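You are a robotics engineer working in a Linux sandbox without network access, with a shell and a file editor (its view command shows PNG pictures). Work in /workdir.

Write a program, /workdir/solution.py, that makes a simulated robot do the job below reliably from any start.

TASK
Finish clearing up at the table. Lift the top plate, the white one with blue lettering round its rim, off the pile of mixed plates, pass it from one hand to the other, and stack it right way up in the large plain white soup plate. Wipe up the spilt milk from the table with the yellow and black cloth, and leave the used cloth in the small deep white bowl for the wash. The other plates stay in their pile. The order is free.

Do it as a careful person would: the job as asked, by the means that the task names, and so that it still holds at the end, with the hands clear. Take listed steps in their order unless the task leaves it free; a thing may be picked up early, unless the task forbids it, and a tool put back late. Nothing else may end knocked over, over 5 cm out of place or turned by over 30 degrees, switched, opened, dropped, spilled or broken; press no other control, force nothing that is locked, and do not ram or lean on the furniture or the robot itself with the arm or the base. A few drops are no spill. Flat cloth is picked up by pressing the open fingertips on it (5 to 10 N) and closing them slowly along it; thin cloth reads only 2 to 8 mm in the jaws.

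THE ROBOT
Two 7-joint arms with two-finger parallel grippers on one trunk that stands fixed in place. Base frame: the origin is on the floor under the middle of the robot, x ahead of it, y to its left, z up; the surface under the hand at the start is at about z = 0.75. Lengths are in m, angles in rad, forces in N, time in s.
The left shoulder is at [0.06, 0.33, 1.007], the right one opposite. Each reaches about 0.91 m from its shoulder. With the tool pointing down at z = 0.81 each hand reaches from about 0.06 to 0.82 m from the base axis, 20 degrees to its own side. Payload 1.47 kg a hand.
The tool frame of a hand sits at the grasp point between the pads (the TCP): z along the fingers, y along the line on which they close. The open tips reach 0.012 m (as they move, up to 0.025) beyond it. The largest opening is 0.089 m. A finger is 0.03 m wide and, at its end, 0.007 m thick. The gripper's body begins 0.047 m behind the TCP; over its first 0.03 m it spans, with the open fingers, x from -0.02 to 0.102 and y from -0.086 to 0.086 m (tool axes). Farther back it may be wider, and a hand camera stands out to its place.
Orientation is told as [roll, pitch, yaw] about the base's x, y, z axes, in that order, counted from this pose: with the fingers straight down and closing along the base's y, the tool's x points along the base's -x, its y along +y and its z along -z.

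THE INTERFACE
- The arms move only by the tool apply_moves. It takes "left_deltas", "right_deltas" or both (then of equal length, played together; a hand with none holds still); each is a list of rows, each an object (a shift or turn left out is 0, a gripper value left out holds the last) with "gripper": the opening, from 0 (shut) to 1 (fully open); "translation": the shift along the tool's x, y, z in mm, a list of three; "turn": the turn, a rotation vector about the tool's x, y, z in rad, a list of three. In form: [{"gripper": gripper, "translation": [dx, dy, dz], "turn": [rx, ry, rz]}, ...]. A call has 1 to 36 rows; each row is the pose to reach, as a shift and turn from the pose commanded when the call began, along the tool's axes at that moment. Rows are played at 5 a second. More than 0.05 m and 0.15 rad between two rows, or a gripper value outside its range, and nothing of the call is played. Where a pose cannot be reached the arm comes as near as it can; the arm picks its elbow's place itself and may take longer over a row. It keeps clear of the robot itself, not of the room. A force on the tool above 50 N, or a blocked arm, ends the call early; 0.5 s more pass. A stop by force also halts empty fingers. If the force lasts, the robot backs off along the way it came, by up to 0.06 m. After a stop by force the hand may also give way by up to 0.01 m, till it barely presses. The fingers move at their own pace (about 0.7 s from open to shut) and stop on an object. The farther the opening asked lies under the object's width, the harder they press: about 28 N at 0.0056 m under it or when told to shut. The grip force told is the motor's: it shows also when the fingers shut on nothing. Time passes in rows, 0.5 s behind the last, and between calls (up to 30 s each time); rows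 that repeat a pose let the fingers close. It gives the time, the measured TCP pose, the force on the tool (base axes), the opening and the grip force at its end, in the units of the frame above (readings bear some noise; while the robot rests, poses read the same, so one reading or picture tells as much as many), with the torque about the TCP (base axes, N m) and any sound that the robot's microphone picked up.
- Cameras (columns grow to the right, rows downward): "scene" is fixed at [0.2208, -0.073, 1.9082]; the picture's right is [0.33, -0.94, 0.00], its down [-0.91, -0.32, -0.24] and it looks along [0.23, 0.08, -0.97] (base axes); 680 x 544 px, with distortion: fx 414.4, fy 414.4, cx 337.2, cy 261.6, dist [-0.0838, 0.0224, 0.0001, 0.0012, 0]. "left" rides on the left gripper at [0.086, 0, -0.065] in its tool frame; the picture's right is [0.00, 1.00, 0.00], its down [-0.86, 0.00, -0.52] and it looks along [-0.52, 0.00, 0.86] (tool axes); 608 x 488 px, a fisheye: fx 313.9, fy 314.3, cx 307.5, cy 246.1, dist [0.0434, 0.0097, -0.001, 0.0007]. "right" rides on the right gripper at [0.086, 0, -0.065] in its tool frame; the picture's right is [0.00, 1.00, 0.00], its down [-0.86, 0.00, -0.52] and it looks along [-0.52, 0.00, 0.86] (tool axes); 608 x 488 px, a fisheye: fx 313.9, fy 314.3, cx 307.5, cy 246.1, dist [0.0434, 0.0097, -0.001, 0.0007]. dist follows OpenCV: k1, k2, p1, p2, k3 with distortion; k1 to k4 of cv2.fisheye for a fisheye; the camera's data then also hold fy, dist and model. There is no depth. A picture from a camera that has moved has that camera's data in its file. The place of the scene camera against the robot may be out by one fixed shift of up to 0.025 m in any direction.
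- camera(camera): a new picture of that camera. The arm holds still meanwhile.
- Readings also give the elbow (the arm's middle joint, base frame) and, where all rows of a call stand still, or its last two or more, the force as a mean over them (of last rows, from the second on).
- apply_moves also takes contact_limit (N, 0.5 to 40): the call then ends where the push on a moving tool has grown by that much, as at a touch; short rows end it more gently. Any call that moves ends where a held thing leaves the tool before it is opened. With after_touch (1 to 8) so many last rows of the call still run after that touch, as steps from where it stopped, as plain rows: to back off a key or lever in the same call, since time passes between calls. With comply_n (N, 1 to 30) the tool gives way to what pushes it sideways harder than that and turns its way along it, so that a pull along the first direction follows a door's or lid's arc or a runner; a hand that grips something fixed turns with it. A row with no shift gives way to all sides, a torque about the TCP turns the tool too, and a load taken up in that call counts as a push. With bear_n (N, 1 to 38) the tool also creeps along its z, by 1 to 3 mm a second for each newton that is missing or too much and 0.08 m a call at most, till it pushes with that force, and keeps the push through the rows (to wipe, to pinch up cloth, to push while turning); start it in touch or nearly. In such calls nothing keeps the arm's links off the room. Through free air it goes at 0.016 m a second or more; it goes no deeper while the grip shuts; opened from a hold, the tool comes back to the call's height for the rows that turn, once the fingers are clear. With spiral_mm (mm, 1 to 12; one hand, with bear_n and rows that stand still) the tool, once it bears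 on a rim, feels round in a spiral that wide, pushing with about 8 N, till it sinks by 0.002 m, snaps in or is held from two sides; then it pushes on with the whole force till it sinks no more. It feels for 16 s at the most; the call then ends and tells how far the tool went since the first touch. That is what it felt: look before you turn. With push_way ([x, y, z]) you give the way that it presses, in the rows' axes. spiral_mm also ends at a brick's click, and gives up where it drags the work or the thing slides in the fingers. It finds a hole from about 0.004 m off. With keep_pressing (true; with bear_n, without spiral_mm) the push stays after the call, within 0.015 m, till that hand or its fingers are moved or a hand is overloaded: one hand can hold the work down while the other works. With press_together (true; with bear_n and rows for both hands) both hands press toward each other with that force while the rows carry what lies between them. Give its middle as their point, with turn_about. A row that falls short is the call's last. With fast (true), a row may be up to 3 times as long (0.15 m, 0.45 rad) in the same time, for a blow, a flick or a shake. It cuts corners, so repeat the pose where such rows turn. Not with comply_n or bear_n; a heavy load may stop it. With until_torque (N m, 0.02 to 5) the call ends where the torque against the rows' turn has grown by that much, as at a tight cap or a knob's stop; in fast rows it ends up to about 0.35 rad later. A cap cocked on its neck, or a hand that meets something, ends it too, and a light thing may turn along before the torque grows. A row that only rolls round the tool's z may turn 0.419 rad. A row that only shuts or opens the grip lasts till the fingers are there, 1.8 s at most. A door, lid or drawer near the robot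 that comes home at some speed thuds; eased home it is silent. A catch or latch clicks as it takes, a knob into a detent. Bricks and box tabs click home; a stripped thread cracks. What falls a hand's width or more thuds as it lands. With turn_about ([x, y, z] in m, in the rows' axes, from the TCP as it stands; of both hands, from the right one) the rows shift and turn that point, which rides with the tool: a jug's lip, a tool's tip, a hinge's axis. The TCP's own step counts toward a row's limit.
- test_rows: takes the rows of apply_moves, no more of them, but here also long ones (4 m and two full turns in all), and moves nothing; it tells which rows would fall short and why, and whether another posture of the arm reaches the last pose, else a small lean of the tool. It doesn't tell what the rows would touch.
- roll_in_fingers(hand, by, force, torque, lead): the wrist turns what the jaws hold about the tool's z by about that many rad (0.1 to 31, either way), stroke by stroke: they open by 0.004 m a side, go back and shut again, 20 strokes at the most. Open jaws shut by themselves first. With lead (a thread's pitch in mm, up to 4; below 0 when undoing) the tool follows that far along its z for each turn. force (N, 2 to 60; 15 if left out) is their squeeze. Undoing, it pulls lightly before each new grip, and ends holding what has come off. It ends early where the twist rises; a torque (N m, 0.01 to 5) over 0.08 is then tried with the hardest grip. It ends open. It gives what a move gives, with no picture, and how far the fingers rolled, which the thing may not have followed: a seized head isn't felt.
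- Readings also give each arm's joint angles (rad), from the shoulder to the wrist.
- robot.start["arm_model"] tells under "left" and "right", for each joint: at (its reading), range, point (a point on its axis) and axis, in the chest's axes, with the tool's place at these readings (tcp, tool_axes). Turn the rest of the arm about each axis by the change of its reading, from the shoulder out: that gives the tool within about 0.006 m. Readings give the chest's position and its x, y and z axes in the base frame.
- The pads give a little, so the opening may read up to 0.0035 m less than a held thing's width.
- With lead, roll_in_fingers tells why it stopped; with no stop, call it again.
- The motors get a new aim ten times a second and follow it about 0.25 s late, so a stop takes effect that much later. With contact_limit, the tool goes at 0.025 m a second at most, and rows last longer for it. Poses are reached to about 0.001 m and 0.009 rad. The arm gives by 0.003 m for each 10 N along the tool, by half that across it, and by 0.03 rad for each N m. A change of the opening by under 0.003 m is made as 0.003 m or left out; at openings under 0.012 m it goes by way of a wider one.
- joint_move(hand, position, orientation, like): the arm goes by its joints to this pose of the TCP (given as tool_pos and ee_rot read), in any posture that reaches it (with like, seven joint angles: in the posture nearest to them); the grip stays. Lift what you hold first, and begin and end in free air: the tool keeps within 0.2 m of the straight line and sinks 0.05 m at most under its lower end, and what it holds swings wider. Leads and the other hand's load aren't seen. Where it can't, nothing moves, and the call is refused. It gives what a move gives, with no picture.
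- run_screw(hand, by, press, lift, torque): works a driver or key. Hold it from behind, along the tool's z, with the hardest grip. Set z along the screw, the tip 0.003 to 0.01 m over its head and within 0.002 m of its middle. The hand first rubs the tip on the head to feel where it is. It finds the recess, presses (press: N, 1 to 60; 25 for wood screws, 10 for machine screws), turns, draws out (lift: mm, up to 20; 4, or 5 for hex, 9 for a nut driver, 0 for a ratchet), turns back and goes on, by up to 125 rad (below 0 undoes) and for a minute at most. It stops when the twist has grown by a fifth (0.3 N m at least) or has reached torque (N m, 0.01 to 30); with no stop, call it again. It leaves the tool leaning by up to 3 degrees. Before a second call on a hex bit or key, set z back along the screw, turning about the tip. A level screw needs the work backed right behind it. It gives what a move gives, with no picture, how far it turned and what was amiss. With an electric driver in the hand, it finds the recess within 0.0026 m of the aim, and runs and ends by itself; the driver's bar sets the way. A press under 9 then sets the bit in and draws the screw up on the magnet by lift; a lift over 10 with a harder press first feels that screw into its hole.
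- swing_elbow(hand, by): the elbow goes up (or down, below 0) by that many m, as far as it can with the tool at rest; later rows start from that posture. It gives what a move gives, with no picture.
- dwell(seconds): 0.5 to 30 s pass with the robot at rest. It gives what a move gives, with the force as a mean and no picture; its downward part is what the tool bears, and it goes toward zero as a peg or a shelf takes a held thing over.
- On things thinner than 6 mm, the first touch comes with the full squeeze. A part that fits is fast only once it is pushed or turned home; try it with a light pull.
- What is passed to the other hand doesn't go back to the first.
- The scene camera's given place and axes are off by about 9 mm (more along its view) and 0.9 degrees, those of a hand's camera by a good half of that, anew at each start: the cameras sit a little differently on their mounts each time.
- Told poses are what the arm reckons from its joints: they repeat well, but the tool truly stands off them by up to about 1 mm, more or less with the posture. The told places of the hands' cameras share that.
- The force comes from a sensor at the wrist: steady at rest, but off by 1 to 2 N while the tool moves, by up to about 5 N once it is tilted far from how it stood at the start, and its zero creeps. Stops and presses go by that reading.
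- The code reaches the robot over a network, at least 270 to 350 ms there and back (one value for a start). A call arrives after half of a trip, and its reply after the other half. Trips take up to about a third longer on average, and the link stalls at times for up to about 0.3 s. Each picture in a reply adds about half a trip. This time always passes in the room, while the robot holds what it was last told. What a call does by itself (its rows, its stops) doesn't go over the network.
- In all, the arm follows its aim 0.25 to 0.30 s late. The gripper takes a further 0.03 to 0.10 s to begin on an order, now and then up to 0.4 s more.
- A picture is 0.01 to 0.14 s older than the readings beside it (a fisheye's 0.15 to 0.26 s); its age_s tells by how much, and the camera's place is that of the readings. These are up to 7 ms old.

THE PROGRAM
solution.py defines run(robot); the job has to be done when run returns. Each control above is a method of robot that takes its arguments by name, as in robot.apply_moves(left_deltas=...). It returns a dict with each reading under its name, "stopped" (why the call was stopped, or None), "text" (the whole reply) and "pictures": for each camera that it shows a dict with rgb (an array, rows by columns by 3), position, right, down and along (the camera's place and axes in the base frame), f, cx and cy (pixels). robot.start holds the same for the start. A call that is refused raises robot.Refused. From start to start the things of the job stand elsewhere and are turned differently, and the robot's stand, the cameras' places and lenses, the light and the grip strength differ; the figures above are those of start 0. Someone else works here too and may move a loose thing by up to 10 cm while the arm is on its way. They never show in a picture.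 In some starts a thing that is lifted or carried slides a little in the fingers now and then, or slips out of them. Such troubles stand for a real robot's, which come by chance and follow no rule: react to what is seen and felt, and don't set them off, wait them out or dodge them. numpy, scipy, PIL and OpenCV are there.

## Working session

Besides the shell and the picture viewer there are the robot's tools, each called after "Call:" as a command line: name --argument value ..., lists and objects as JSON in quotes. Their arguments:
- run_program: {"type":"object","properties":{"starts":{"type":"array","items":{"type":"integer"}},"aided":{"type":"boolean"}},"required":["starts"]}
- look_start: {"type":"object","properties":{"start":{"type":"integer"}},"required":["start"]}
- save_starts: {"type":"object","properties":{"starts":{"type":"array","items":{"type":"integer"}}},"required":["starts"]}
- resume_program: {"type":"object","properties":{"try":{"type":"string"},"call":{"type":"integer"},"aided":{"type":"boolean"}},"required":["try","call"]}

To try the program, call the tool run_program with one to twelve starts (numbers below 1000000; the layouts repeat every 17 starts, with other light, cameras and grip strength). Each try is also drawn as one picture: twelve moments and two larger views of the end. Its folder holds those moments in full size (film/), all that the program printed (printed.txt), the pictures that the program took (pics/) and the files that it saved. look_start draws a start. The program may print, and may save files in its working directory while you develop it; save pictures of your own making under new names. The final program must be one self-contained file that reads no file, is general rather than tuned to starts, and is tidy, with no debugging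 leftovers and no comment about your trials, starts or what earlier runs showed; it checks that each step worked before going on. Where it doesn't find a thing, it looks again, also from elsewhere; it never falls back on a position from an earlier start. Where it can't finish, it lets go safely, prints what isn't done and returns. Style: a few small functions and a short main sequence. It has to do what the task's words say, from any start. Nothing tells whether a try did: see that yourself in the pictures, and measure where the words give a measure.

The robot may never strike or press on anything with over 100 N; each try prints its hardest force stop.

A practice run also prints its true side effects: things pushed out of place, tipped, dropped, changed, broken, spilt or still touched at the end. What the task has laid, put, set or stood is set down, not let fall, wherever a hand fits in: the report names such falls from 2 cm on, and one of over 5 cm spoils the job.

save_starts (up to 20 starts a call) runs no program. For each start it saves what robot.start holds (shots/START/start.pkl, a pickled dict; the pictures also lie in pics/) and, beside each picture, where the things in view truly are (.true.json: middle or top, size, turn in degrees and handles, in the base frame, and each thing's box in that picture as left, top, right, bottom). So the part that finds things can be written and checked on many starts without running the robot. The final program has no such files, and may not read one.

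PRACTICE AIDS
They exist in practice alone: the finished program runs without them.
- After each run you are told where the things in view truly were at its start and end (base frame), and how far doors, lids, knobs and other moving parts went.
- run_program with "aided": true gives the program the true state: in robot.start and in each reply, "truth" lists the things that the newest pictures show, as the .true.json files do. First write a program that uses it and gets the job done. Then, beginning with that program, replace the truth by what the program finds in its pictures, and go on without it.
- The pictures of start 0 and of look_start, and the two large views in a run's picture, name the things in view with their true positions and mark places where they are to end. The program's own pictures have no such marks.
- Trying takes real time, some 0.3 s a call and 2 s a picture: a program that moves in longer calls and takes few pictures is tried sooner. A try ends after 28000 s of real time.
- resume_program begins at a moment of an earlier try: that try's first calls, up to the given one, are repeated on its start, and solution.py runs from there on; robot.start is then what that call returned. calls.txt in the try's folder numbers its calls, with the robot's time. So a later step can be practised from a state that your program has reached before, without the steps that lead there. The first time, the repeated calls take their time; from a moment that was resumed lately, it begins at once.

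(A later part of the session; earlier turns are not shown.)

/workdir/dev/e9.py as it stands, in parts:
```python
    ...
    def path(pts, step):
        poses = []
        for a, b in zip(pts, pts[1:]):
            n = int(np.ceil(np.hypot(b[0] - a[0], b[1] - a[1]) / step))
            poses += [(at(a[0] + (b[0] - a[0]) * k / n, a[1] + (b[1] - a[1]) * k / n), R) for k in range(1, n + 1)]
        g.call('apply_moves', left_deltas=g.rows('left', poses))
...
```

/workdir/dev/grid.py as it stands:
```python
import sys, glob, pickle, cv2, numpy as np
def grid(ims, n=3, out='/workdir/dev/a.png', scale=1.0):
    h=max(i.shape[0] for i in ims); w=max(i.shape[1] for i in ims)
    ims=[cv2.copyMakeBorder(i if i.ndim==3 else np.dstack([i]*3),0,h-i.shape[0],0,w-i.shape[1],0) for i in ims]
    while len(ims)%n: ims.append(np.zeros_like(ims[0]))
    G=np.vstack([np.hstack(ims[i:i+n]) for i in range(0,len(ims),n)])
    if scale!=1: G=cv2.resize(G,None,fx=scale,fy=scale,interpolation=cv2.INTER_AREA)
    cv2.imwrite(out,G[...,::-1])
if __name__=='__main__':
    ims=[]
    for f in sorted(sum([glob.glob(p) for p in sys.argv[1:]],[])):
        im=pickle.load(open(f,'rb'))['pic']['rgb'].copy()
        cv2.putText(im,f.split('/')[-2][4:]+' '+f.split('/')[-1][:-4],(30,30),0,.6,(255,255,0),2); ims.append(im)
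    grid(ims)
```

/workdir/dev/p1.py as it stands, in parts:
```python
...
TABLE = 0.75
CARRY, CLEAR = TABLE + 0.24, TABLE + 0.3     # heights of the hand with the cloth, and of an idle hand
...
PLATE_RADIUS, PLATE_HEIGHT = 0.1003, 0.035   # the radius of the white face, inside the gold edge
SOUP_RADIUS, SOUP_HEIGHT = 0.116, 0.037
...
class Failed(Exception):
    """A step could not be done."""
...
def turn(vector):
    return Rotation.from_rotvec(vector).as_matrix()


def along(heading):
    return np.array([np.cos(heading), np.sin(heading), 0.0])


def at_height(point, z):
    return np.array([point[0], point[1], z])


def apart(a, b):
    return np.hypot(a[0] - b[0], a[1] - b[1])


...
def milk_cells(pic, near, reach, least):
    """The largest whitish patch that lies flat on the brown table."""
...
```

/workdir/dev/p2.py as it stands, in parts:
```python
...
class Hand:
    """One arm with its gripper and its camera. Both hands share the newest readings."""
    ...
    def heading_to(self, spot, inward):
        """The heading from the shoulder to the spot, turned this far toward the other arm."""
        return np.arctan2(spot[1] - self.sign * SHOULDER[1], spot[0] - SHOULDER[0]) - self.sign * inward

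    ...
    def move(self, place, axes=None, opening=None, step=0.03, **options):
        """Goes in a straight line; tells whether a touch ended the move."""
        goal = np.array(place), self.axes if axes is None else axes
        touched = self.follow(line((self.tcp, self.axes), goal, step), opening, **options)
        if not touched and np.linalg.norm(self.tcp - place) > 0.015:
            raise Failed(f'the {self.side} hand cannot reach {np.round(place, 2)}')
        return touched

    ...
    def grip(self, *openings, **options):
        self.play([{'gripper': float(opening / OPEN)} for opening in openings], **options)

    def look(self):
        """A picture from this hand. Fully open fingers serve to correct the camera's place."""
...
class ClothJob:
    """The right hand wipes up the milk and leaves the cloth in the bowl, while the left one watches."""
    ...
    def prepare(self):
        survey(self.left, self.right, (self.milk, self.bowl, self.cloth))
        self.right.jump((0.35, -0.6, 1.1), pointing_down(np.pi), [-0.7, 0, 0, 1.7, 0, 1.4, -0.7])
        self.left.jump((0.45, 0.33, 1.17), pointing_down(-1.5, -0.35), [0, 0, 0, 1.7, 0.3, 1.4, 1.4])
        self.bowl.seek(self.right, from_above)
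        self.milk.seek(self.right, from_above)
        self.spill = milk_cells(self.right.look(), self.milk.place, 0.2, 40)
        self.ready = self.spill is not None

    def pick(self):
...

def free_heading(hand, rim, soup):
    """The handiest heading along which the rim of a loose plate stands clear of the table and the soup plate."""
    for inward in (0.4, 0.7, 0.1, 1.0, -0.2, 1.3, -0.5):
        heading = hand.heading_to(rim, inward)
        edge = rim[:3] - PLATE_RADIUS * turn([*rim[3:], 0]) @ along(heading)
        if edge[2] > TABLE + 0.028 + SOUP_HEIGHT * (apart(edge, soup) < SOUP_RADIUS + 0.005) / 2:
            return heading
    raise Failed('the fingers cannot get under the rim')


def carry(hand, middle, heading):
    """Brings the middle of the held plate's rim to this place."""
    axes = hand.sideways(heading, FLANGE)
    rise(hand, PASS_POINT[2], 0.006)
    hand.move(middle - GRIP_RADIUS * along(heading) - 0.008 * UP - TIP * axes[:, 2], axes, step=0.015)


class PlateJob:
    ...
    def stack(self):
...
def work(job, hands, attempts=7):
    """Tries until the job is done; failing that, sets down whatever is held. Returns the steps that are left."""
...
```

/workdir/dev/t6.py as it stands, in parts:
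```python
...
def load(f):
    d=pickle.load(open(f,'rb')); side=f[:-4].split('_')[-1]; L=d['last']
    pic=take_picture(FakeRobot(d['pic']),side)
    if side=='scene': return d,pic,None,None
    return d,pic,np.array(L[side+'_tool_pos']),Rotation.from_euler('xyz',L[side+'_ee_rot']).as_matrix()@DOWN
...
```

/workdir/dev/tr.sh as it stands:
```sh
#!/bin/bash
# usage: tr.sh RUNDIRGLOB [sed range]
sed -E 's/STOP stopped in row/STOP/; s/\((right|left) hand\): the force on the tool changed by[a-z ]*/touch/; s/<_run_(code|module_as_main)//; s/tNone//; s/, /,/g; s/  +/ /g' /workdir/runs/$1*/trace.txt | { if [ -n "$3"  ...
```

Call:
run_program --starts '[43,44,45,46,47,48]' --aided true

```text
start 43: the program ran to its end; ended at 233 s after 93 calls; force stops 0; side effects: none; picture: runs/018_start43/film.png
truly, at the start (base frame, m): lettered plate middle [0.832, 0.337, 0.821], turned -90.0 degrees; large soup plate middle [0.84, -0.09, 0.769], turned 160.0 degrees; microfibre cloth middle [0.665, -0.187, 0.768], its own corners [[0.556, -0.154, 0.755], [0.665, -0.19, 0.753], [0.713, -0.227, 0.753], [0.667, -0.19, 0.791]], 31% lying open; cereal bowl middle [0.358, -0.274, 0.784], turned -175.0 degrees; hanging loop middle [0.704, -0.255, 0.753]
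truly, at the end (base frame, m): lettered plate middle [0.838, -0.096, 0.776], turned -87.0 degrees; large soup plate middle [0.84, -0.09, 0.769], turned 160.0 degrees; microfibre cloth middle [0.665, -0.187, 0.767], its own corners [[0.556, -0.154, 0.755], [0.665, -0.19, 0.753], [0.713, -0.227, 0.753], [0.667, -0.19, 0.791]], 31% lying open; cereal bowl middle [0.358, -0.274, 0.784], turned -175.0 degrees; hanging loop middle [0.704, -0.255, 0.753]; room door middle [1.068, -0.054, 1.002], turned to 0.0 degrees (shut 0.0, open 85.0); flowered plate middle [0.832, 0.336, 0.813], turned -78.0 degrees; door handle middle [1.068, 0.231, 1.03], turned to -0.0 degrees (shut 0.0, open 40.0); ribbed plate middle [0.831, 0.337, 0.806], turned -115.0 degrees; ribbed plate middle [0.83, 0.338, 0.8], turned -50.0 degrees; plastic plate middle [0.83, 0.339, 0.794], turned -90.0 degrees; glazed plate middle [0.831, 0.338, 0.784], turned -15.0 degrees; glazed plate middle [0.831, 0.338, 0.775], turned -70.0 degrees; small soup plate middle [0.832, 0.337, 0.766], turned -90.0 degrees
truly, parts that move: room door turns from 0 (shut) to 85 (open) degrees: 0 at the start, 0 to 0 on the way, 0 at the end; door handle turns from 0 (shut) to 40 (open) degrees: -0 at the start, -0 to -0 on the way, -0 at the end
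FAULT left_carry
Trying again: fault left_carry
FAULT over_soup
Trying again: fault over_soup
[] []

start 44: the program ran to its end; ended at 172 s after 72 calls; force stops 0; side effects: cloth was laid on the spill, not wiped over it; picture: runs/018_start44/film.png
truly, at the start (base frame, m): lettered plate middle [0.832, 0.437, 0.821], turned -90.0 degrees; large soup plate middle [0.84, 0.01, 0.769], turned 160.0 degrees; microfibre cloth middle [0.665, -0.087, 0.768], its own corners [[0.556, -0.054, 0.755], [0.665, -0.09, 0.753], [0.713, -0.127, 0.753], [0.667, -0.09, 0.791]], 31% lying open; cereal bowl middle [0.364, -0.315, 0.784], turned 86.0 degrees; hanging loop middle [0.704, -0.155, 0.753]
truly, at the end (base frame, m): lettered plate middle [0.838, 0.006, 0.776], turned -103.0 degrees; large soup plate middle [0.84, 0.009, 0.769], turned 160.0 degrees; microfibre cloth middle [0.665, -0.087, 0.767], its own corners [[0.556, -0.053, 0.753], [0.665, -0.09, 0.753], [0.713, -0.128, 0.752], [0.666, -0.09, 0.792]], 32% lying open; cereal bowl middle [0.364, -0.315, 0.784], turned 86.0 degrees; hanging loop middle [0.704, -0.155, 0.752]; room door middle [1.068, 0.046, 1.002], turned to 0.0 degrees (shut 0.0, open 85.0); flowered plate middle [0.833, 0.437, 0.813], turned -79.0 degrees; ribbed plate middle [0.833, 0.437, 0.806], turned -115.0 degrees; ribbed plate middle [0.832, 0.438, 0.8], turned -50.0 degrees; plastic plate middle [0.831, 0.439, 0.794], turned -90.0 degrees; door handle middle [1.068, 0.331, 1.03], turned to -0.0 degrees (shut 0.0, open 40.0); glazed plate middle [0.831, 0.438, 0.784], turned -15.0 degrees; glazed plate middle [0.831, 0.438, 0.775], turned -70.0 degrees; small soup plate middle [0.832, 0.437, 0.766],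 turned -90.0 degrees
truly, parts that move: room door turns from 0 (shut) to 85 (open) degrees: 0 at the start, 0 to 0 on the way, 0 at the end; door handle turns from 0 (shut) to 40 (open) degrees: -0 at the start, -0 to -0 on the way, -0 at the end
FAULT pile
Trying again: fault pile
FAULT right_carry
Trying again: fault right_carry
[] []

start 45: the program ran to its end; ended at 172 s after 74 calls; force stops 0; side effects: none; picture: runs/018_start45/film.png
truly, at the start (base frame, m): lettered plate middle [0.832, 0.237, 0.821], turned -90.0 degrees; large soup plate middle [0.84, -0.19, 0.769], turned 160.0 degrees; microfibre cloth middle [0.665, -0.287, 0.768], its own corners [[0.556, -0.254, 0.755], [0.665, -0.29, 0.753], [0.713, -0.327, 0.753], [0.667, -0.29, 0.791]], 31% lying open; cereal bowl middle [0.31, -0.465, 0.784], turned -173.0 degrees; hanging loop middle [0.704, -0.355, 0.753]
truly, at the end (base frame, m): lettered plate middle [0.836, -0.2, 0.776], turned -119.0 degrees; large soup plate middle [0.84, -0.19, 0.769], turned 160.0 degrees; microfibre cloth middle [0.665, -0.287, 0.767], its own corners [[0.556, -0.254, 0.755], [0.665, -0.29, 0.753], [0.713, -0.327, 0.753], [0.667, -0.29, 0.791]], 31% lying open; cereal bowl middle [0.31, -0.465, 0.784], turned -173.0 degrees; hanging loop middle [0.704, -0.355, 0.753]; room door middle [1.068, -0.154, 1.002], turned to 0.0 degrees (shut 0.0, open 85.0); flowered plate middle [0.832, 0.236, 0.813], turned -78.0 degrees; door handle middle [1.068, 0.131, 1.03], turned to -0.0 degrees (shut 0.0, open 40.0); ribbed plate middle [0.832, 0.237, 0.806], turned -115.0 degrees; ribbed plate middle [0.832, 0.237, 0.8], turned -50.0 degrees; plastic plate middle [0.831, 0.238,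 0.794], turned -90.0 degrees; glazed plate middle [0.831, 0.238, 0.784], turned -15.0 degrees; glazed plate middle [0.831, 0.238, 0.775], turned -70.0 degrees; small soup plate middle [0.832, 0.237, 0.766], turned -90.0 degrees
truly, parts that move: room door turns from 0 (shut) to 85 (open) degrees: 0 at the start, 0 to 0 on the way, 0 at the end; door handle turns from 0 (shut) to 40 (open) degrees: -0 at the start, -0 to -0 on the way, -0 at the end
FAULT pile
Trying again: fault pile
FAULT right_carry
Trying again: fault right_carry
[] []

start 46: the program ran to its end; ended at 197 s after 86 calls; force stops 1, the hardest at 50 N; side effects: none; picture: runs/018_start46/film.png
truly, at the start (base frame, m): lettered plate middle [0.832, 0.237, 0.821], turned -90.0 degrees; large soup plate middle [0.84, -0.19, 0.769], turned 160.0 degrees; microfibre cloth middle [0.665, -0.287, 0.768], its own corners [[0.556, -0.254, 0.755], [0.665, -0.29, 0.753], [0.713, -0.327, 0.753], [0.667, -0.29, 0.791]], 31% lying open; cereal bowl middle [0.322, -0.329, 0.784], turned -54.0 degrees; hanging loop middle [0.704, -0.355, 0.753]
truly, at the end (base frame, m): lettered plate middle [0.658, 0.157, 0.778], turned -120.0 degrees; large soup plate middle [0.84, -0.19, 0.769], turned 160.0 degrees; microfibre cloth middle [0.665, -0.287, 0.768], its own corners [[0.556, -0.254, 0.755], [0.665, -0.29, 0.753], [0.713, -0.327, 0.753], [0.667, -0.29, 0.791]], 31% lying open; cereal bowl middle [0.322, -0.329, 0.784], turned -54.0 degrees; flowered plate middle [0.834, 0.238, 0.813], turned -82.0 degrees; ribbed plate middle [0.832, 0.237, 0.806], turned -116.0 degrees; ribbed plate middle [0.831, 0.238, 0.8], turned -50.0 degrees; plastic plate middle [0.831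, 0.239, 0.794], turned -90.0 degrees; glazed plate middle [0.831, 0.238, 0.784], turned -15.0 degrees; glazed plate middle [0.831, 0.238, 0.775], turned -70.0 degrees; small soup plate middle [0.832, 0.237, 0.766], turned -90.0 degrees
truly, parts that move: door handle turns from 0 (shut) to 40 (open) degrees: -0 at the start, -0 to -0 on the way, -0 at the end; room door turns from 0 (shut) to 85 (open) degrees: 0 at the start, 0 to 0 on the way, 0 at the end
FAULT left_carry
Trying again: fault left_carry
Trying again: the left fingers did not get round the rim
Trying again: the left fingers did not get round the rim
Trying again: the left fingers did not get round the rim
Trying again: the left fingers did not get round the rim
Trying again: the left hand was stopped: stopped in row 5 (left hand): the force on the tool passed its limit at 50 N (the readings are from after the stop); the commanded pose is now the measured one
Trying again: the left fingers did not get round the rim
['over_soup'] ['passing the plate from hand to hand', 'stacking it in the soup plate']

start 47: the program ran to its end; ended at 180 s after 74 calls; force stops 0; side effects: none; picture: runs/018_start47/film.png
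truly, at the start (base frame, m): lettered plate middle [0.882, 0.287, 0.821], turned -90.0 degrees; large soup plate middle [0.89, -0.14, 0.769], turned 160.0 degrees; microfibre cloth middle [0.715, -0.237, 0.768], its own corners [[0.606, -0.204, 0.755], [0.715, -0.24, 0.753], [0.763, -0.277, 0.753], [0.717, -0.24, 0.791]], 31% lying open; cereal bowl middle [0.5, -0.333, 0.784], turned -151.0 degrees; hanging loop middle [0.754, -0.305, 0.753]
truly, at the end (base frame, m): lettered plate middle [0.888, -0.146, 0.776], turned -119.0 degrees; large soup plate middle [0.89, -0.14, 0.769], turned 160.0 degrees; microfibre cloth middle [0.715, -0.237, 0.768], its own corners [[0.606, -0.204, 0.755], [0.715, -0.24, 0.753], [0.763, -0.277, 0.753], [0.717, -0.24, 0.791]], 31% lying open; cereal bowl middle [0.5, -0.333, 0.784], turned -151.0 degrees; hanging loop middle [0.754, -0.305, 0.753]; room door middle [1.118, -0.104, 1.002], turned to 0.0 degrees (shut 0.0, open 85.0); flowered plate middle [0.881, 0.287, 0.813], turned -79.0 degrees; ribbed plate middle [0.881, 0.287, 0.806], turned -115.0 degrees; door handle middle [1.118, 0.181, 1.03], turned to -0.0 degrees (shut 0.0, open 40.0); ribbed plate middle [0.881, 0.288, 0.8], turned -50.0 degrees; plastic plate middle [0.881, 0.289, 0.794], turned -90.0 degrees; glazed plate middle [0.881, 0.288, 0.784], turned -15.0 degrees; glazed plate middle [0.881, 0.288, 0.775], turned -70.0 degrees; small soup plate middle [0.882, 0.287, 0.766], turned -90.0 degrees
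truly, parts that move: door handle turns from 0 (shut) to 40 (open) degrees: -0 at the start, -0 to -0 on the way, -0 at the end; room door turns from 0 (shut) to 85 (open) degrees: 0 at the start, 0 to 0 on the way, 0 at the end
FAULT pile
Trying again: fault pile
FAULT right_carry
Trying again: fault right_carry
[] []

start 48: the program ran to its end; ended at 281 s after 114 calls; force stops 1, the hardest at 50 N; side effects: cloth was laid on the spill, not wiped over it; picture: runs/018_start48/film.png
truly, at the start (base frame, m): lettered plate middle [0.882, 0.337, 0.821], turned -90.0 degrees; large soup plate middle [0.89, -0.09, 0.769], turned 160.0 degrees; microfibre cloth middle [0.715, -0.187, 0.768], its own corners [[0.606, -0.154, 0.755], [0.715, -0.19, 0.753], [0.763, -0.227, 0.753], [0.717, -0.19, 0.791]], 31% lying open; cereal bowl middle [0.402, -0.143, 0.784], turned -93.0 degrees; hanging loop middle [0.754, -0.255, 0.753]
truly, at the end (base frame, m): lettered plate middle [0.891, -0.092, 0.776], turned -115.0 degrees; large soup plate middle [0.892, -0.089, 0.769], turned 163.0 degrees; microfibre cloth middle [0.715, -0.187, 0.767], its own corners [[0.606, -0.154, 0.755], [0.715, -0.19, 0.753], [0.763, -0.228, 0.752], [0.717, -0.19, 0.791]], 31% lying open; cereal bowl middle [0.402, -0.143, 0.784], turned -93.0 degrees; hanging loop middle [0.754, -0.255, 0.752]; room door middle [1.118, -0.054, 1.002], turned to 0.0 degrees (shut 0.0, open 85.0); flowered plate middle [0.885, 0.339, 0.814], turned -78.0 degrees; door handle middle [1.118, 0.231, 1.03], turned to -0.0 degrees (shut 0.0, open 40.0); ribbed plate middle [0.884, 0.338, 0.806], turned -116.0 degrees; ribbed plate middle [0.883, 0.339, 0.8], turned -51.0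 degrees; plastic plate middle [0.883, 0.34, 0.794], turned -91.0 degrees; glazed plate middle [0.882, 0.339, 0.784], turned -15.0 degrees; glazed plate middle [0.881, 0.338, 0.775], turned -70.0 degrees; small soup plate middle [0.882, 0.337, 0.766], turned -90.0 degrees
truly, parts that move: room door turns from 0 (shut) to 85 (open) degrees: 0 at the start, 0 to 0 on the way, 0 at the end; door handle turns from 0 (shut) to 40 (open) degrees: -0 at the start, -0 to -0 on the way, -0 at the end
FAULT left_early
Trying again: fault left_early
Trying again: the left hand was stopped: stopped in row 8 (left hand): the force on the tool passed its limit at 50 N (the readings are from after the stop); the commanded pose is now the measured one
Trying again: the left fingers did not get round the rim
Trying again: the left fingers did not get round the rim
FAULT right_late
Trying again: fault right_late
[] []
```

```bash
cd /workdir && dev/tr.sh 018_start46 '/FAULT/,$' 'micro|flowe' | grep -vE 'park|withdraw|camera_fix|picture|from_side|view_from' | cut -c1-170 | head -40; echo; dev/tr.sh 018_start48 '/FAULT/,$' 'micro|flowe' | grep -vE 'park|withdraw|camera_fix|picture|from_side|view_from' | cut -c1-170 | head -32
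```

```text
FAULT left_carry
22 46.5 grip<_drop l p=[0.6196,0.2234,0.8991] F=[0.6,0.0,-1.2] w=0.016 g=0.0 lette[0.658,0.157,0.778]t16  
23 48.0 grip<_drop l p=[0.6196,0.2234,0.8992] F=[0.8,-0.1,-1.2] w=0.0 g=17.0 lette[0.658,0.157,0.778]t16  
 find_plate -> [0.6586,0.1339,0.7765,0.0365,-0.1166]
 find_plate -> [0.6518,0.1567,0.7986,0.073,-0.2826]
32 66.0 pinch_plate<lift l p=[0.5367,0.2472,0.9212] F=[0.5,0.1,-0.4] w=0.0255 g=0.0 lette[0.658,0.157,0.778]t16  
33 71.9 pinch_plate<lift l p=[0.5356,0.2468,0.7991] F=[0.9,-0.1,-0.4] w=0.0255 g=0.0 lette[0.658,0.157,0.778]t16  
34 73.6 pinch_plate<lift l p=[0.545,0.2415,0.7965] F=[0.8,0.1,1.7] w=0.0253 g=0.1 STOP 5 touch[0.658,0.157,0.778]t16  
 find_plate -> [0.6582,0.1337,0.7714,0.0291,-0.1022]
 find_plate -> [0.6521,0.1564,0.7987,0.0705,-0.2822]
42 89.8 pinch_plate<lift l p=[0.5368,0.2465,0.9209] F=[0.9,0.2,-0.6] w=0.0255 g=0.1 lette[0.658,0.157,0.778]t16  
43 95.6 pinch_plate<lift l p=[0.536,0.2461,0.7992] F=[0.9,0.0,-0.7] w=0.0255 g=0.0 lette[0.658,0.157,0.778]t16  
44 97.2 pinch_plate<lift l p=[0.5422,0.2436,0.797] F=[0.2,-0.6,1.3] w=0.0255 g=0.1 STOP 4 touch[0.658,0.157,0.778]t16  
 find_plate -> [0.6582,0.1336,0.7714,0.0285,-0.1018]
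 find_plate -> [0.652,0.1564,0.7985,0.0712,-0.283]
52 113.4 pinch_plate<lift l p=[0.5357,0.247,0.9204] F=[1.0,0.5,-0.4] w=0.026 g=0.1 lette[0.658,0.157,0.778]t16  
53 119.3 pinch_plate<lift l p=[0.5367,0.247,0.8002] F=[0.6,0.0,-0.6] w=0.026 g=0.0 lette[0.658,0.157,0.778]t16  
54 121.1 pinch_plate<lift l p=[0.5462,0.2405,0.797] F=[0.2,0.2,0.2] w=0.026 g=0.0 STOP 5 touch[0.658,0.157,0.778]t16  
 find_plate -> [0.6584,0.1339,0.7759,0.0366,-0.1165]
 find_plate -> [0.652,0.1562,0.7984,0.0718,-0.2828]
62 136.7 pinch_plate<lift l p=[0.5347,0.2472,0.9194] F=[0.7,-0.2,-0.5] w=0.0255 g=0.0 lette[0.658,0.157,0.778]t16  
63 142.3 pinch_plate<lift l p=[0.5368,0.2464,0.7998] F=[0.9,0.1,-0.7] w=0.0255 g=0.0 lette[0.658,0.157,0.778]t16  
64 144.0 pinch_plate<lift l p=[0.5469,0.2396,0.7966] F=[1.3,-1.6,0.6] w=0.0255 g=0.0 STOP 4 touch[0.658,0.157,0.778]t16  
 find_plate -> [0.6584,0.1338,0.7748,0.0337,-0.1111]
 find_plate -> [0.6522,0.1566,0.7984,0.0719,-0.2814]
72 160.2 pinch_plate<lift l p=[0.5357,0.2475,0.9205] F=[0.5,-0.1,-0.5] w=0.0265 g=0.1 lette[0.658,0.157,0.778]t16  
73 166.1 pinch_plate<lift l p=[0.5366,0.2469,0.7996] F=[0.5,0.0,-0.5] w=0.0265 g=0.0 lette[0.658,0.157,0.778]t16  
74 167.9 pinch_plate<lift l p=[0.5485,0.2388,0.7963] F=[0.8,-0.2,0.2] w=0.026 g=0.1 STOP 5 (left hand): the force on the tool passed its limit a lette[0.658,0.157,0.778]t
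 find_plate -> [0.6582,0.1336,0.7714,0.03,-0.1006]
 find_plate -> [0.6522,0.1565,0.7984,0.0729,-0.2827]
82 183.7 pinch_plate<lift l p=[0.5366,0.2477,0.9193] F=[0.9,-0.5,-0.3] w=0.0255 g=0.0 lette[0.658,0.157,0.778]t16  
83 189.4 pinch_plate<lift l p=[0.5358,0.2474,0.7996] F=[0.9,-0.1,-0.3] w=0.0255 g=0.1 lette[0.658,0.157,0.778]t16  
84 191.1 pinch_plate<lift l p=[0.5444,0.2425,0.7968] F=[0.0,-0.4,0.6] w=0.0255 g=0.0 STOP 4 touch[0.658,0.157,0.778]t16  

FAULT left_early
24 52.0 grip<_drop l p=[0.7201,0.3174,0.8999] F=[-0.5,-0.1,0.6] w=0.0161 g=0.1 lette[0.744,0.223,0.782]t22  
25 53.5 grip<_drop l p=[0.7201,0.3174,0.8999] F=[-0.4,0.0,0.5] w=0.0 g=22.8 lette[0.744,0.223,0.782]t22  
 find_plate -> [0.711,0.2127,0.8254,0.0355,0.0402]
 find_plate -> [0.7433,0.2158,0.7921,0.2454,-0.2959]
34 71.8 pinch_plate<lift l p=[0.6154,0.289,0.9196] F=[-0.2,-0.4,-0.4] w=0.0257 g=0.1 lette[0.744,0.223,0.782]t22  
35 77.5 pinch_plate<lift l p=[0.6163,0.2893,0.8008] F=[-0.4,-0.3,-0.7] w=0.0257 g=0.0 lette[0.744,0.223,0.782]t22  
36 79.8 pinch_plate<lift l p=[0.6398,0.2798,0.792] F=[-2.2,-0.5,2.1] w=0.0257 g=0.1 STOP 8 (left hand): the force on the tool passed its limit a lette[0.744,0.223,0.782]t
 find_plate -> [0.7109,0.2126,0.8259,0.0341,0.0399]
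 find_plate -> [0.7432,0.2159,0.7928,0.2465,-0.2985]
44 95.8 pinch_plate<lift l p=[0.6154,0.2891,0.9208] F=[0.1,-0.1,-0.6] w=0.0257 g=0.0 lette[0.744,0.223,0.782]t22  
45 101.5 pinch_plate<lift l p=[0.6163,0.2886,0.8015] F=[-0.7,-0.5,-0.3] w=0.0257 g=0.2 lette[0.744,0.223,0.782]t22  
46 104.2 pinch_plate<lift l p=[0.6457,0.2781,0.7919] F=[-0.4,-0.7,0.3] w=0.0257 g=0.0 STOP 9 touch[0.744,0.223,0.782]t22  
 find_plate -> [0.711,0.2126,0.8259,0.0336,0.0403]
 find_plate -> [0.745,0.2149,0.7914,0.2399,-0.2946]
54 120.4 pinch_plate<lift l p=[0.618,0.2887,0.9205] F=[0.1,-0.5,-0.5] w=0.0264 g=0.1 lette[0.744,0.223,0.782]t22  
55 126.3 pinch_plate<lift l p=[0.6174,0.2875,0.7993] F=[-0.8,-0.3,-0.5] w=0.0264 g=0.0 lette[0.744,0.223,0.782]t22  
56 128.5 pinch_plate<lift l p=[0.6386,0.2785,0.7924] F=[-0.3,-0.2,-0.2] w=0.0264 g=0.1 STOP 7 touch[0.744,0.223,0.782]t22  
 find_plate -> [0.711,0.2126,0.8258,0.0344,0.039]
 find_plate -> [0.7394,0.218,0.7962,0.255,-0.2897]
64 144.7 pinch_plate<lift l p=[0.6112,0.2905,0.9197] F=[-0.1,-0.1,0.1] w=0.0257 g=0.1 lette[0.744,0.223,0.782]t22  
65 150.2 pinch_plate<lift l p=[0.6116,0.29,0.8056] F=[-0.6,-0.3,-0.4] w=0.0257 g=0.1 lette[0.744,0.223,0.782]t22  
66 153.5 pinch_plate<lift l p=[0.6538,0.2729,0.7917] F=[-1.1,0.0,1.8] w=0.0257 g=0.1 STOP 10 touch[0.744,0.223,0.782]t22  
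67 155.5 grip<pinch_plate l p=[0.6537,0.2703,0.7938] F=[-1.2,-2.2,2.5] w=0.0043 g=26.5 lette[0.745,0.223,0.782]t22  
68 160.0 rise<carry l p=[0.6549,0.2714,0.8976] F=[-0.4,-0.4,-3.6] w=0.004 g=26.1 lette[0.747,0.226,0.88]t22  
69 162.3 carry<carry l p=[0.5773,0.2017,0.9001] F=[-0.1,0.2,-2.6] w=0.004 g=26.0 lette[0.64,0.121,0.883]t0  
70 166.4 hand_over r p=[0.5433,-0.0068,1.0504] F=[0.0,-1.3,0.8] w=0.0887 g=0.1 lette[0.641,0.121,0.883]t0  
 find_held_plate -> [0.6436,0.1201,0.9019,0.0199,-0.0091]
72 168.6 pinch_plate<hand_over r p=[0.552,-0.0002,0.9735] F=[-0.5,-0.8,0.7] w=0.0335 g=0.2 lette[0.641,0.122,0.883]t0  
73 171.9 pinch_plate<hand_over r p=[0.5528,0.0012,0.914] F=[-0.3,-0.5,1.4] w=0.0335 g=0.1 lette[0.64,0.122,0.883]t0  
74 174.8 pinch_plate<hand_over r p=[0.5817,0.0392,0.8984] F=[-0.3,-0.9,1.3] w=0.0335 g=0.1 lette[0.64,0.121,0.883]t0  
75 177.2 grip<pinch_plate r p=[0.5818,0.0385,0.8986] F=[-0.3,-0.4,0.8] w=0.0043 g=26.3 lette[0.64,0.121,0.883]t0  
```

View /workdir/runs/018_start46/film.png

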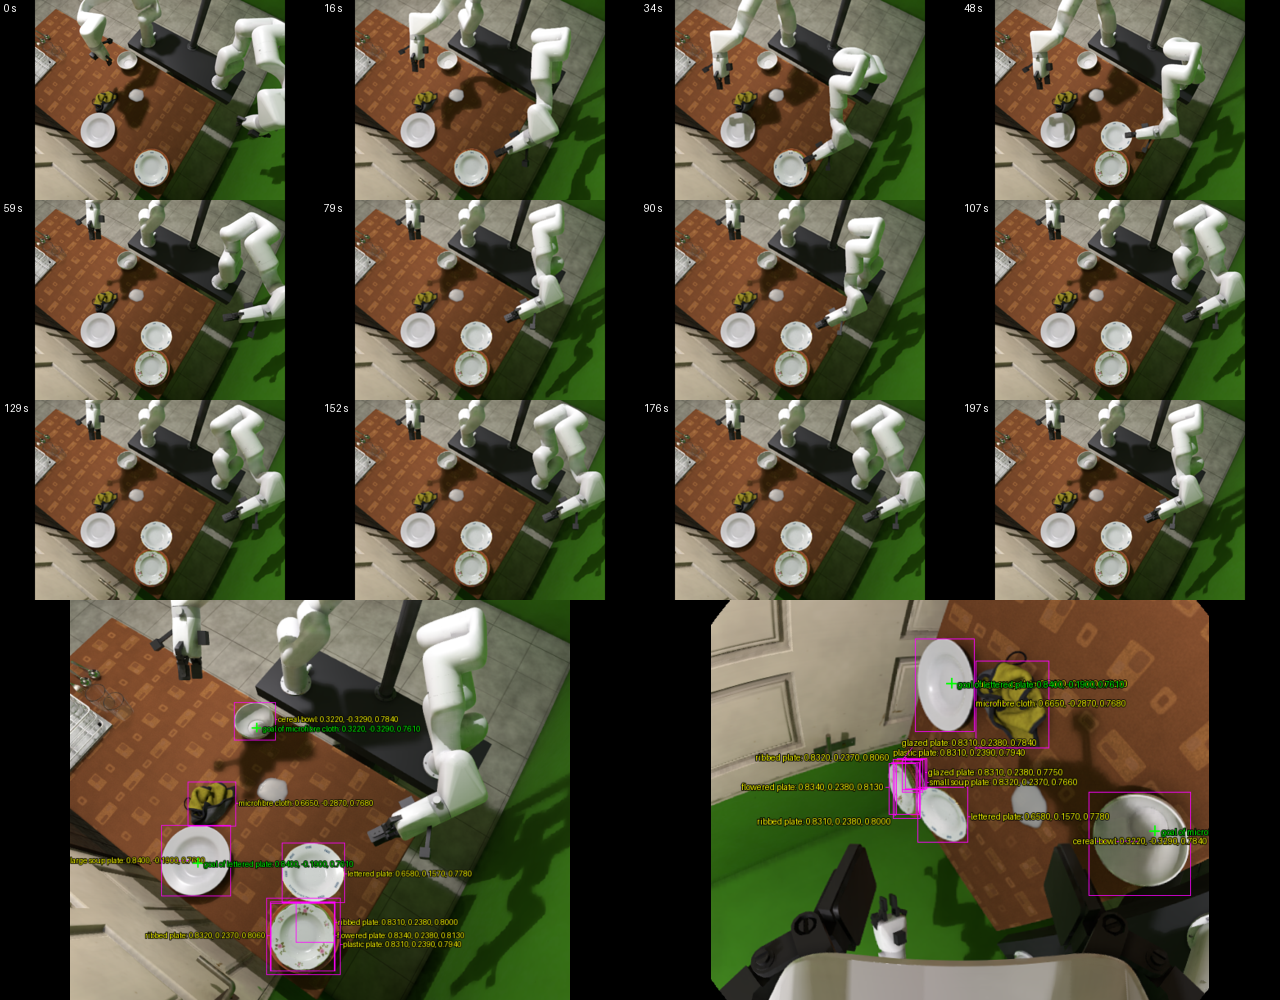

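```bash
cd /workdir && python - <<'E'
s=open('dev/p2.py').read()
old=s[s.index("def free_heading"):s.index("def carry(")]
new='''def free_heading(hand, rim, soup):
    """The handiest heading that meets a loose plate's rim neither at its low side nor inside the soup plate."""
    for inward in (0.4, 0.7, 0.1, 1.0, -0.2, 1.3, -0.5):
        heading = hand.heading_to(rim, inward)
        edge = rim[:3] - PLATE_RADIUS * turn([*rim[3:], 0]) @ along(heading)
        in_soup = apart(edge, soup) < SOUP_RADIUS + 0.005 and edge[2] < soup[2] + 0.012
        if edge[2] > rim[2] - 0.006 and not in_soup:
            return heading
    raise Failed('the fingers cannot get under the rim')


'''
s=s.replace(old,new)
s=s.replace('''        self.spill = milk_cells(self.right.look(), self.milk.place, 0.2, 40)
        self.ready = self.spill is not None
''','''        self.spill = milk_cells(self.right.look(), self.milk.place, 0.2, 40)
        self.ready = True
''')
open('dev/p2.py','w').write(s)
E
cat > dev/cfaults.py <<'E'

# ---- development only: cloth troubles
FAULTS = []
def _fault(tag):
    if FAULTS and FAULTS[0] == tag:
        FAULTS.pop(0); print('FAULT', tag); print('FAULT', tag, file=_log, flush=True)
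        return True
def _drop(hand):
    hand.grip(0.05, 0.05, 0.05); hand.grip(0, 0)
    raise Failed('fault')
_move = Hand.move
OFF = [np.zeros(3)]
def _mv(self, place, *a, **k):
    caller = inspect.stack(0)[1].function
    if caller == 'pick' and place[2] < TABLE + 0.13:
        place = place + OFF[0]
    if caller == 'leave_in_bowl' and OFF[0][2]:
        place = place + OFF[0] * [1, 1, 0]
    return _move(self, place, *a, **k)
Hand.move = _mv
_pick, _wipe, _leave = ClothJob.pick, ClothJob.wipe, ClothJob.leave_in_bowl
def _p(self):
    if _fault('off'): OFF[0] = 0.06 * along(HASH * 1.7)
    try: _pick(self)
    finally: OFF[0] = np.zeros(3)
def _w(self):
    h = self.right
    if _fault('drop_way'):
        h.move(at_height((h.tcp + self.milk.place) / 2, CARRY)); _drop(h)
    if _fault('drop_milk'):
        h.move(at_height(self.milk.place + [0.03, 0, 0], CARRY)); h.move(at_height(h.tcp, TABLE + 0.04), step=0.01); _drop(h)
    if FAULTS and FAULTS[0] in ('rim', 'unwiped'):
        self.spill = None
        return
    _wipe(self)
def _l(self):
    if _fault('rim'): OFF[0] = np.array([0.07, 0.02, 1])
    elif _fault('unwiped'): pass
    elif _fault('bowl'): self.bowl.place = self.bowl.place + 0.09 * along(HASH * 2.3)
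    try: _leave(self)
    finally: OFF[0] = np.zeros(3)
ClothJob.pick, ClothJob.wipe, ClothJob.leave_in_bowl = _p, _w, _l
def run(robot):
    global HASH
    readings = dict(robot.start)
    HASH = int(round(readings['left_tool_pos'][0] * 1e4))
    FAULTS.extend([['drop_way', 'drop_milk', 'bowl'], ['rim', 'unwiped'], ['off', 'bowl']][HASH % 3])
    hands = Hand(robot, 'left', readings), Hand(robot, 'right', readings)
    print(FAULTS, work(ClothJob(*hands), hands))
E
cat dev/p1.py dev/p2.py dev/dbg.py dev/cfaults.py > solution.py
```

```text
(no output)
```

Call:
run_program --starts '[43,44,45,46,48,49,50]'

```text
start 43: the program ran to its end; ended at 164 s after 68 calls; force stops 0; side effects: none; picture: runs/019_start43/film.png
truly, at the start (base frame, m): lettered plate middle [0.832, 0.337, 0.821], turned -90.0 degrees; large soup plate middle [0.84, -0.09, 0.769], turned 160.0 degrees; microfibre cloth middle [0.665, -0.187, 0.768], its own corners [[0.556, -0.154, 0.755], [0.665, -0.19, 0.753], [0.713, -0.227, 0.753], [0.667, -0.19, 0.791]], 31% lying open; cereal bowl middle [0.358, -0.274, 0.784], turned -175.0 degrees; hanging loop middle [0.704, -0.255, 0.753]
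truly, at the end (base frame, m): lettered plate middle [0.832, 0.337, 0.821], turned -90.0 degrees; large soup plate middle [0.84, -0.09, 0.769], turned 160.0 degrees; microfibre cloth middle [0.36, -0.274, 0.792], its own corners [[0.303, -0.224, 0.839], [0.357, -0.278, 0.784], [0.369, -0.329, 0.813], [0.351, -0.254, 0.82]], 18% lying open; cereal bowl middle [0.358, -0.274, 0.784], turned -175.0 degrees; hanging loop middle [0.391, -0.331, 0.819]
truly, parts that move: room door turns from 0 (shut) to 85 (open) degrees: 0 at the start, 0 to 0 on the way, 0 at the end
FAULT rim
Trying again: the cloth does not go into the bowl
FAULT unwiped
[] []

start 44: the program ran to its end; ended at 149 s after 62 calls; force stops 0; side effects: none; picture: runs/019_start44/film.png
truly, at the start (base frame, m): lettered plate middle [0.832, 0.437, 0.821], turned -90.0 degrees; large soup plate middle [0.84, 0.01, 0.769], turned 160.0 degrees; microfibre cloth middle [0.665, -0.087, 0.768], its own corners [[0.556, -0.054, 0.755], [0.665, -0.09, 0.753], [0.713, -0.127, 0.753], [0.667, -0.09, 0.791]], 31% lying open; cereal bowl middle [0.364, -0.315, 0.784], turned 86.0 degrees; hanging loop middle [0.704, -0.155, 0.753]
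truly, at the end (base frame, m): lettered plate middle [0.832, 0.437, 0.821], turned -90.0 degrees; large soup plate middle [0.84, 0.01, 0.769], turned 160.0 degrees; microfibre cloth middle [0.348, -0.322, 0.795], its own corners [[0.327, -0.323, 0.767], [0.348, -0.337, 0.773], [0.403, -0.325, 0.771], [0.35, -0.296, 0.833]], 21% lying open; cereal bowl middle [0.364, -0.315, 0.784], turned 86.0 degrees
truly, parts that move: room door turns from 0 (shut) to 85 (open) degrees: 0 at the start, 0 to 0 on the way, 0 at the end
FAULT drop_way
Trying again: fault
FAULT drop_milk
Trying again: fault
FAULT bowl
Trying again: the bowl has moved
[] []

start 45: the program ran to its end; ended at 152 s after 63 calls; force stops 0; side effects: none; picture: runs/019_start45/film.png
truly, at the start (base frame, m): lettered plate middle [0.832, 0.237, 0.821], turned -90.0 degrees; large soup plate middle [0.84, -0.19, 0.769], turned 160.0 degrees; microfibre cloth middle [0.665, -0.287, 0.768], its own corners [[0.556, -0.254, 0.755], [0.665, -0.29, 0.753], [0.713, -0.327, 0.753], [0.667, -0.29, 0.791]], 31% lying open; cereal bowl middle [0.31, -0.465, 0.784], turned -173.0 degrees; hanging loop middle [0.704, -0.355, 0.753]
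truly, at the end (base frame, m): lettered plate middle [0.832, 0.237, 0.821], turned -90.0 degrees; large soup plate middle [0.84, -0.19, 0.769], turned 160.0 degrees; microfibre cloth middle [0.298, -0.473, 0.795], its own corners [[0.308, -0.497, 0.761], [0.257, -0.497, 0.757], [0.355, -0.474, 0.773], [0.287, -0.404, 0.808]], 22% lying open; cereal bowl middle [0.31, -0.465, 0.784], turned -173.0 degrees
truly, parts that move: room door turns from 0 (shut) to 85 (open) degrees: 0 at the start, 0 to 0 on the way, 0 at the end
FAULT drop_way
Trying again: fault
FAULT drop_milk
Trying again: fault
FAULT bowl
Trying again: the bowl has moved
[] []

start 46: the program ran to its end; ended at 153 s after 66 calls; force stops 0; side effects: none; picture: runs/019_start46/film.png
truly, at the start (base frame, m): lettered plate middle [0.832, 0.237, 0.821], turned -90.0 degrees; large soup plate middle [0.84, -0.19, 0.769], turned 160.0 degrees; microfibre cloth middle [0.665, -0.287, 0.768], its own corners [[0.556, -0.254, 0.755], [0.665, -0.29, 0.753], [0.713, -0.327, 0.753], [0.667, -0.29, 0.791]], 31% lying open; cereal bowl middle [0.322, -0.329, 0.784], turned -54.0 degrees; hanging loop middle [0.704, -0.355, 0.753]
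truly, at the end (base frame, m): lettered plate middle [0.832, 0.237, 0.821], turned -90.0 degrees; large soup plate middle [0.84, -0.19, 0.769], turned 160.0 degrees; microfibre cloth middle [0.32, -0.328, 0.792], its own corners [[0.298, -0.308, 0.76], [0.311, -0.331, 0.786], [0.367, -0.364, 0.787], [0.312, -0.302, 0.813]], 19% lying open; cereal bowl middle [0.322, -0.329, 0.784], turned -54.0 degrees
truly, parts that move: room door turns from 0 (shut) to 85 (open) degrees: 0 at the start, 0 to 0 on the way, 0 at the end
FAULT rim
Trying again: the cloth does not go into the bowl
FAULT unwiped
[] []

start 48: the program ran to its end; ended at 104 s after 43 calls; force stops 0; side effects: none; picture: runs/019_start48/film.png
truly, at the start (base frame, m): lettered plate middle [0.882, 0.337, 0.821], turned -90.0 degrees; large soup plate middle [0.89, -0.09, 0.769], turned 160.0 degrees; microfibre cloth middle [0.715, -0.187, 0.768], its own corners [[0.606, -0.154, 0.755], [0.715, -0.19, 0.753], [0.763, -0.227, 0.753], [0.717, -0.19, 0.791]], 31% lying open; cereal bowl middle [0.402, -0.143, 0.784], turned -93.0 degrees; hanging loop middle [0.754, -0.255, 0.753]
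truly, at the end (base frame, m): lettered plate middle [0.882, 0.337, 0.821], turned -90.0 degrees; large soup plate middle [0.89, -0.09, 0.769], turned 160.0 degrees; microfibre cloth middle [0.447, -0.142, 0.788], its own corners [[0.353, -0.134, 0.777], [0.364, -0.138, 0.767], [0.449, -0.218, 0.753], [0.505, -0.148, 0.764]], 27% lying open; cereal bowl middle [0.402, -0.143, 0.784], turned -93.0 degrees; hanging loop middle [0.449, -0.239, 0.754]
truly, parts that move: room door turns from 0 (shut) to 85 (open) degrees: 0 at the start, 0 to 0 on the way, 0 at the end
FAULT off
FAULT bowl
Trying again: the bowl has moved
[] []

start 49: the program ran to its end; ended at 103 s after 42 calls; force stops 0; side effects: none; picture: runs/019_start49/film.png
truly, at the start (base frame, m): lettered plate middle [0.832, 0.387, 0.821], turned -90.0 degrees; large soup plate middle [0.84, -0.04, 0.769], turned 160.0 degrees; microfibre cloth middle [0.665, -0.137, 0.768], its own corners [[0.556, -0.104, 0.755], [0.665, -0.14, 0.753], [0.713, -0.177, 0.753], [0.667, -0.14, 0.791]], 31% lying open; cereal bowl middle [0.356, -0.308, 0.784], turned -115.0 degrees; hanging loop middle [0.704, -0.205, 0.753]
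truly, at the end (base frame, m): lettered plate middle [0.832, 0.387, 0.821], turned -90.0 degrees; large soup plate middle [0.84, -0.04, 0.769], turned 160.0 degrees; microfibre cloth middle [0.366, -0.319, 0.79], its own corners [[0.29, -0.307, 0.812], [0.322, -0.35, 0.782], [0.403, -0.374, 0.775], [0.399, -0.347, 0.804]], 21% lying open; cereal bowl middle [0.356, -0.308, 0.784], turned -115.0 degrees
truly, parts that move: room door turns from 0 (shut) to 85 (open) degrees: 0 at the start, 0 to 0 on the way, 0 at the end
FAULT off
FAULT bowl
Trying again: the bowl has moved
[] []

start 50: the program ran to its end; ended at 151 s after 63 calls; force stops 0; side effects: none; picture: runs/019_start50/film.png
truly, at the start (base frame, m): lettered plate middle [0.832, 0.337, 0.821], turned -90.0 degrees; large soup plate middle [0.84, -0.09, 0.769], turned 160.0 degrees; microfibre cloth middle [0.665, -0.187, 0.768], its own corners [[0.556, -0.154, 0.755], [0.665, -0.19, 0.753], [0.713, -0.227, 0.753], [0.667, -0.19, 0.791]], 31% lying open; cereal bowl middle [0.378, -0.392, 0.784], turned -143.0 degrees; hanging loop middle [0.704, -0.255, 0.753]
truly, at the end (base frame, m): lettered plate middle [0.832, 0.337, 0.821], turned -90.0 degrees; large soup plate middle [0.84, -0.09, 0.769], turned 160.0 degrees; microfibre cloth middle [0.375, -0.395, 0.794], its own corners [[0.353, -0.385, 0.761], [0.339, -0.422, 0.778], [0.388, -0.441, 0.777], [0.366, -0.413, 0.787]], 20% lying open; cereal bowl middle [0.378, -0.392, 0.784], turned -143.0 degrees
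truly, parts that move: room door turns from 0 (shut) to 85 (open) degrees: 0 at the start, 0 to 0 on the way, 0 at the end
FAULT drop_way
Trying again: fault
FAULT drop_milk
Trying again: fault
FAULT bowl
Trying again: the bowl has moved
[] []
```

```bash
cd /workdir && cat > dev/bowls.py <<'E'
import sys; sys.path.insert(0,'dev')
import glob,re,pickle,cv2,numpy as np
from grid import grid
ims=[]
for g in sys.argv[1:]:
  for run in sorted(glob.glob(f'runs/{g}*')):
    tr=open(run+'/trace.txt').read()
    n=int(re.findall(r'^(\d+) picture right check',tr,re.M)[-2])
    im=pickle.load(open(f'{run}/c{n:03d}_right.pkl','rb'))['pic']['rgb'][60:380,130:490].copy()
    im=cv2.resize(im,None,fx=.8,fy=.8,interpolation=cv2.INTER_AREA)
    cv2.putText(im,run[5:],(5,20),0,.5,(255,255,0),1); ims.append(im)
grid(ims,4)
E
python dev/bowls.py 019 017_start1 017_start2
```

```text
(no output)
```

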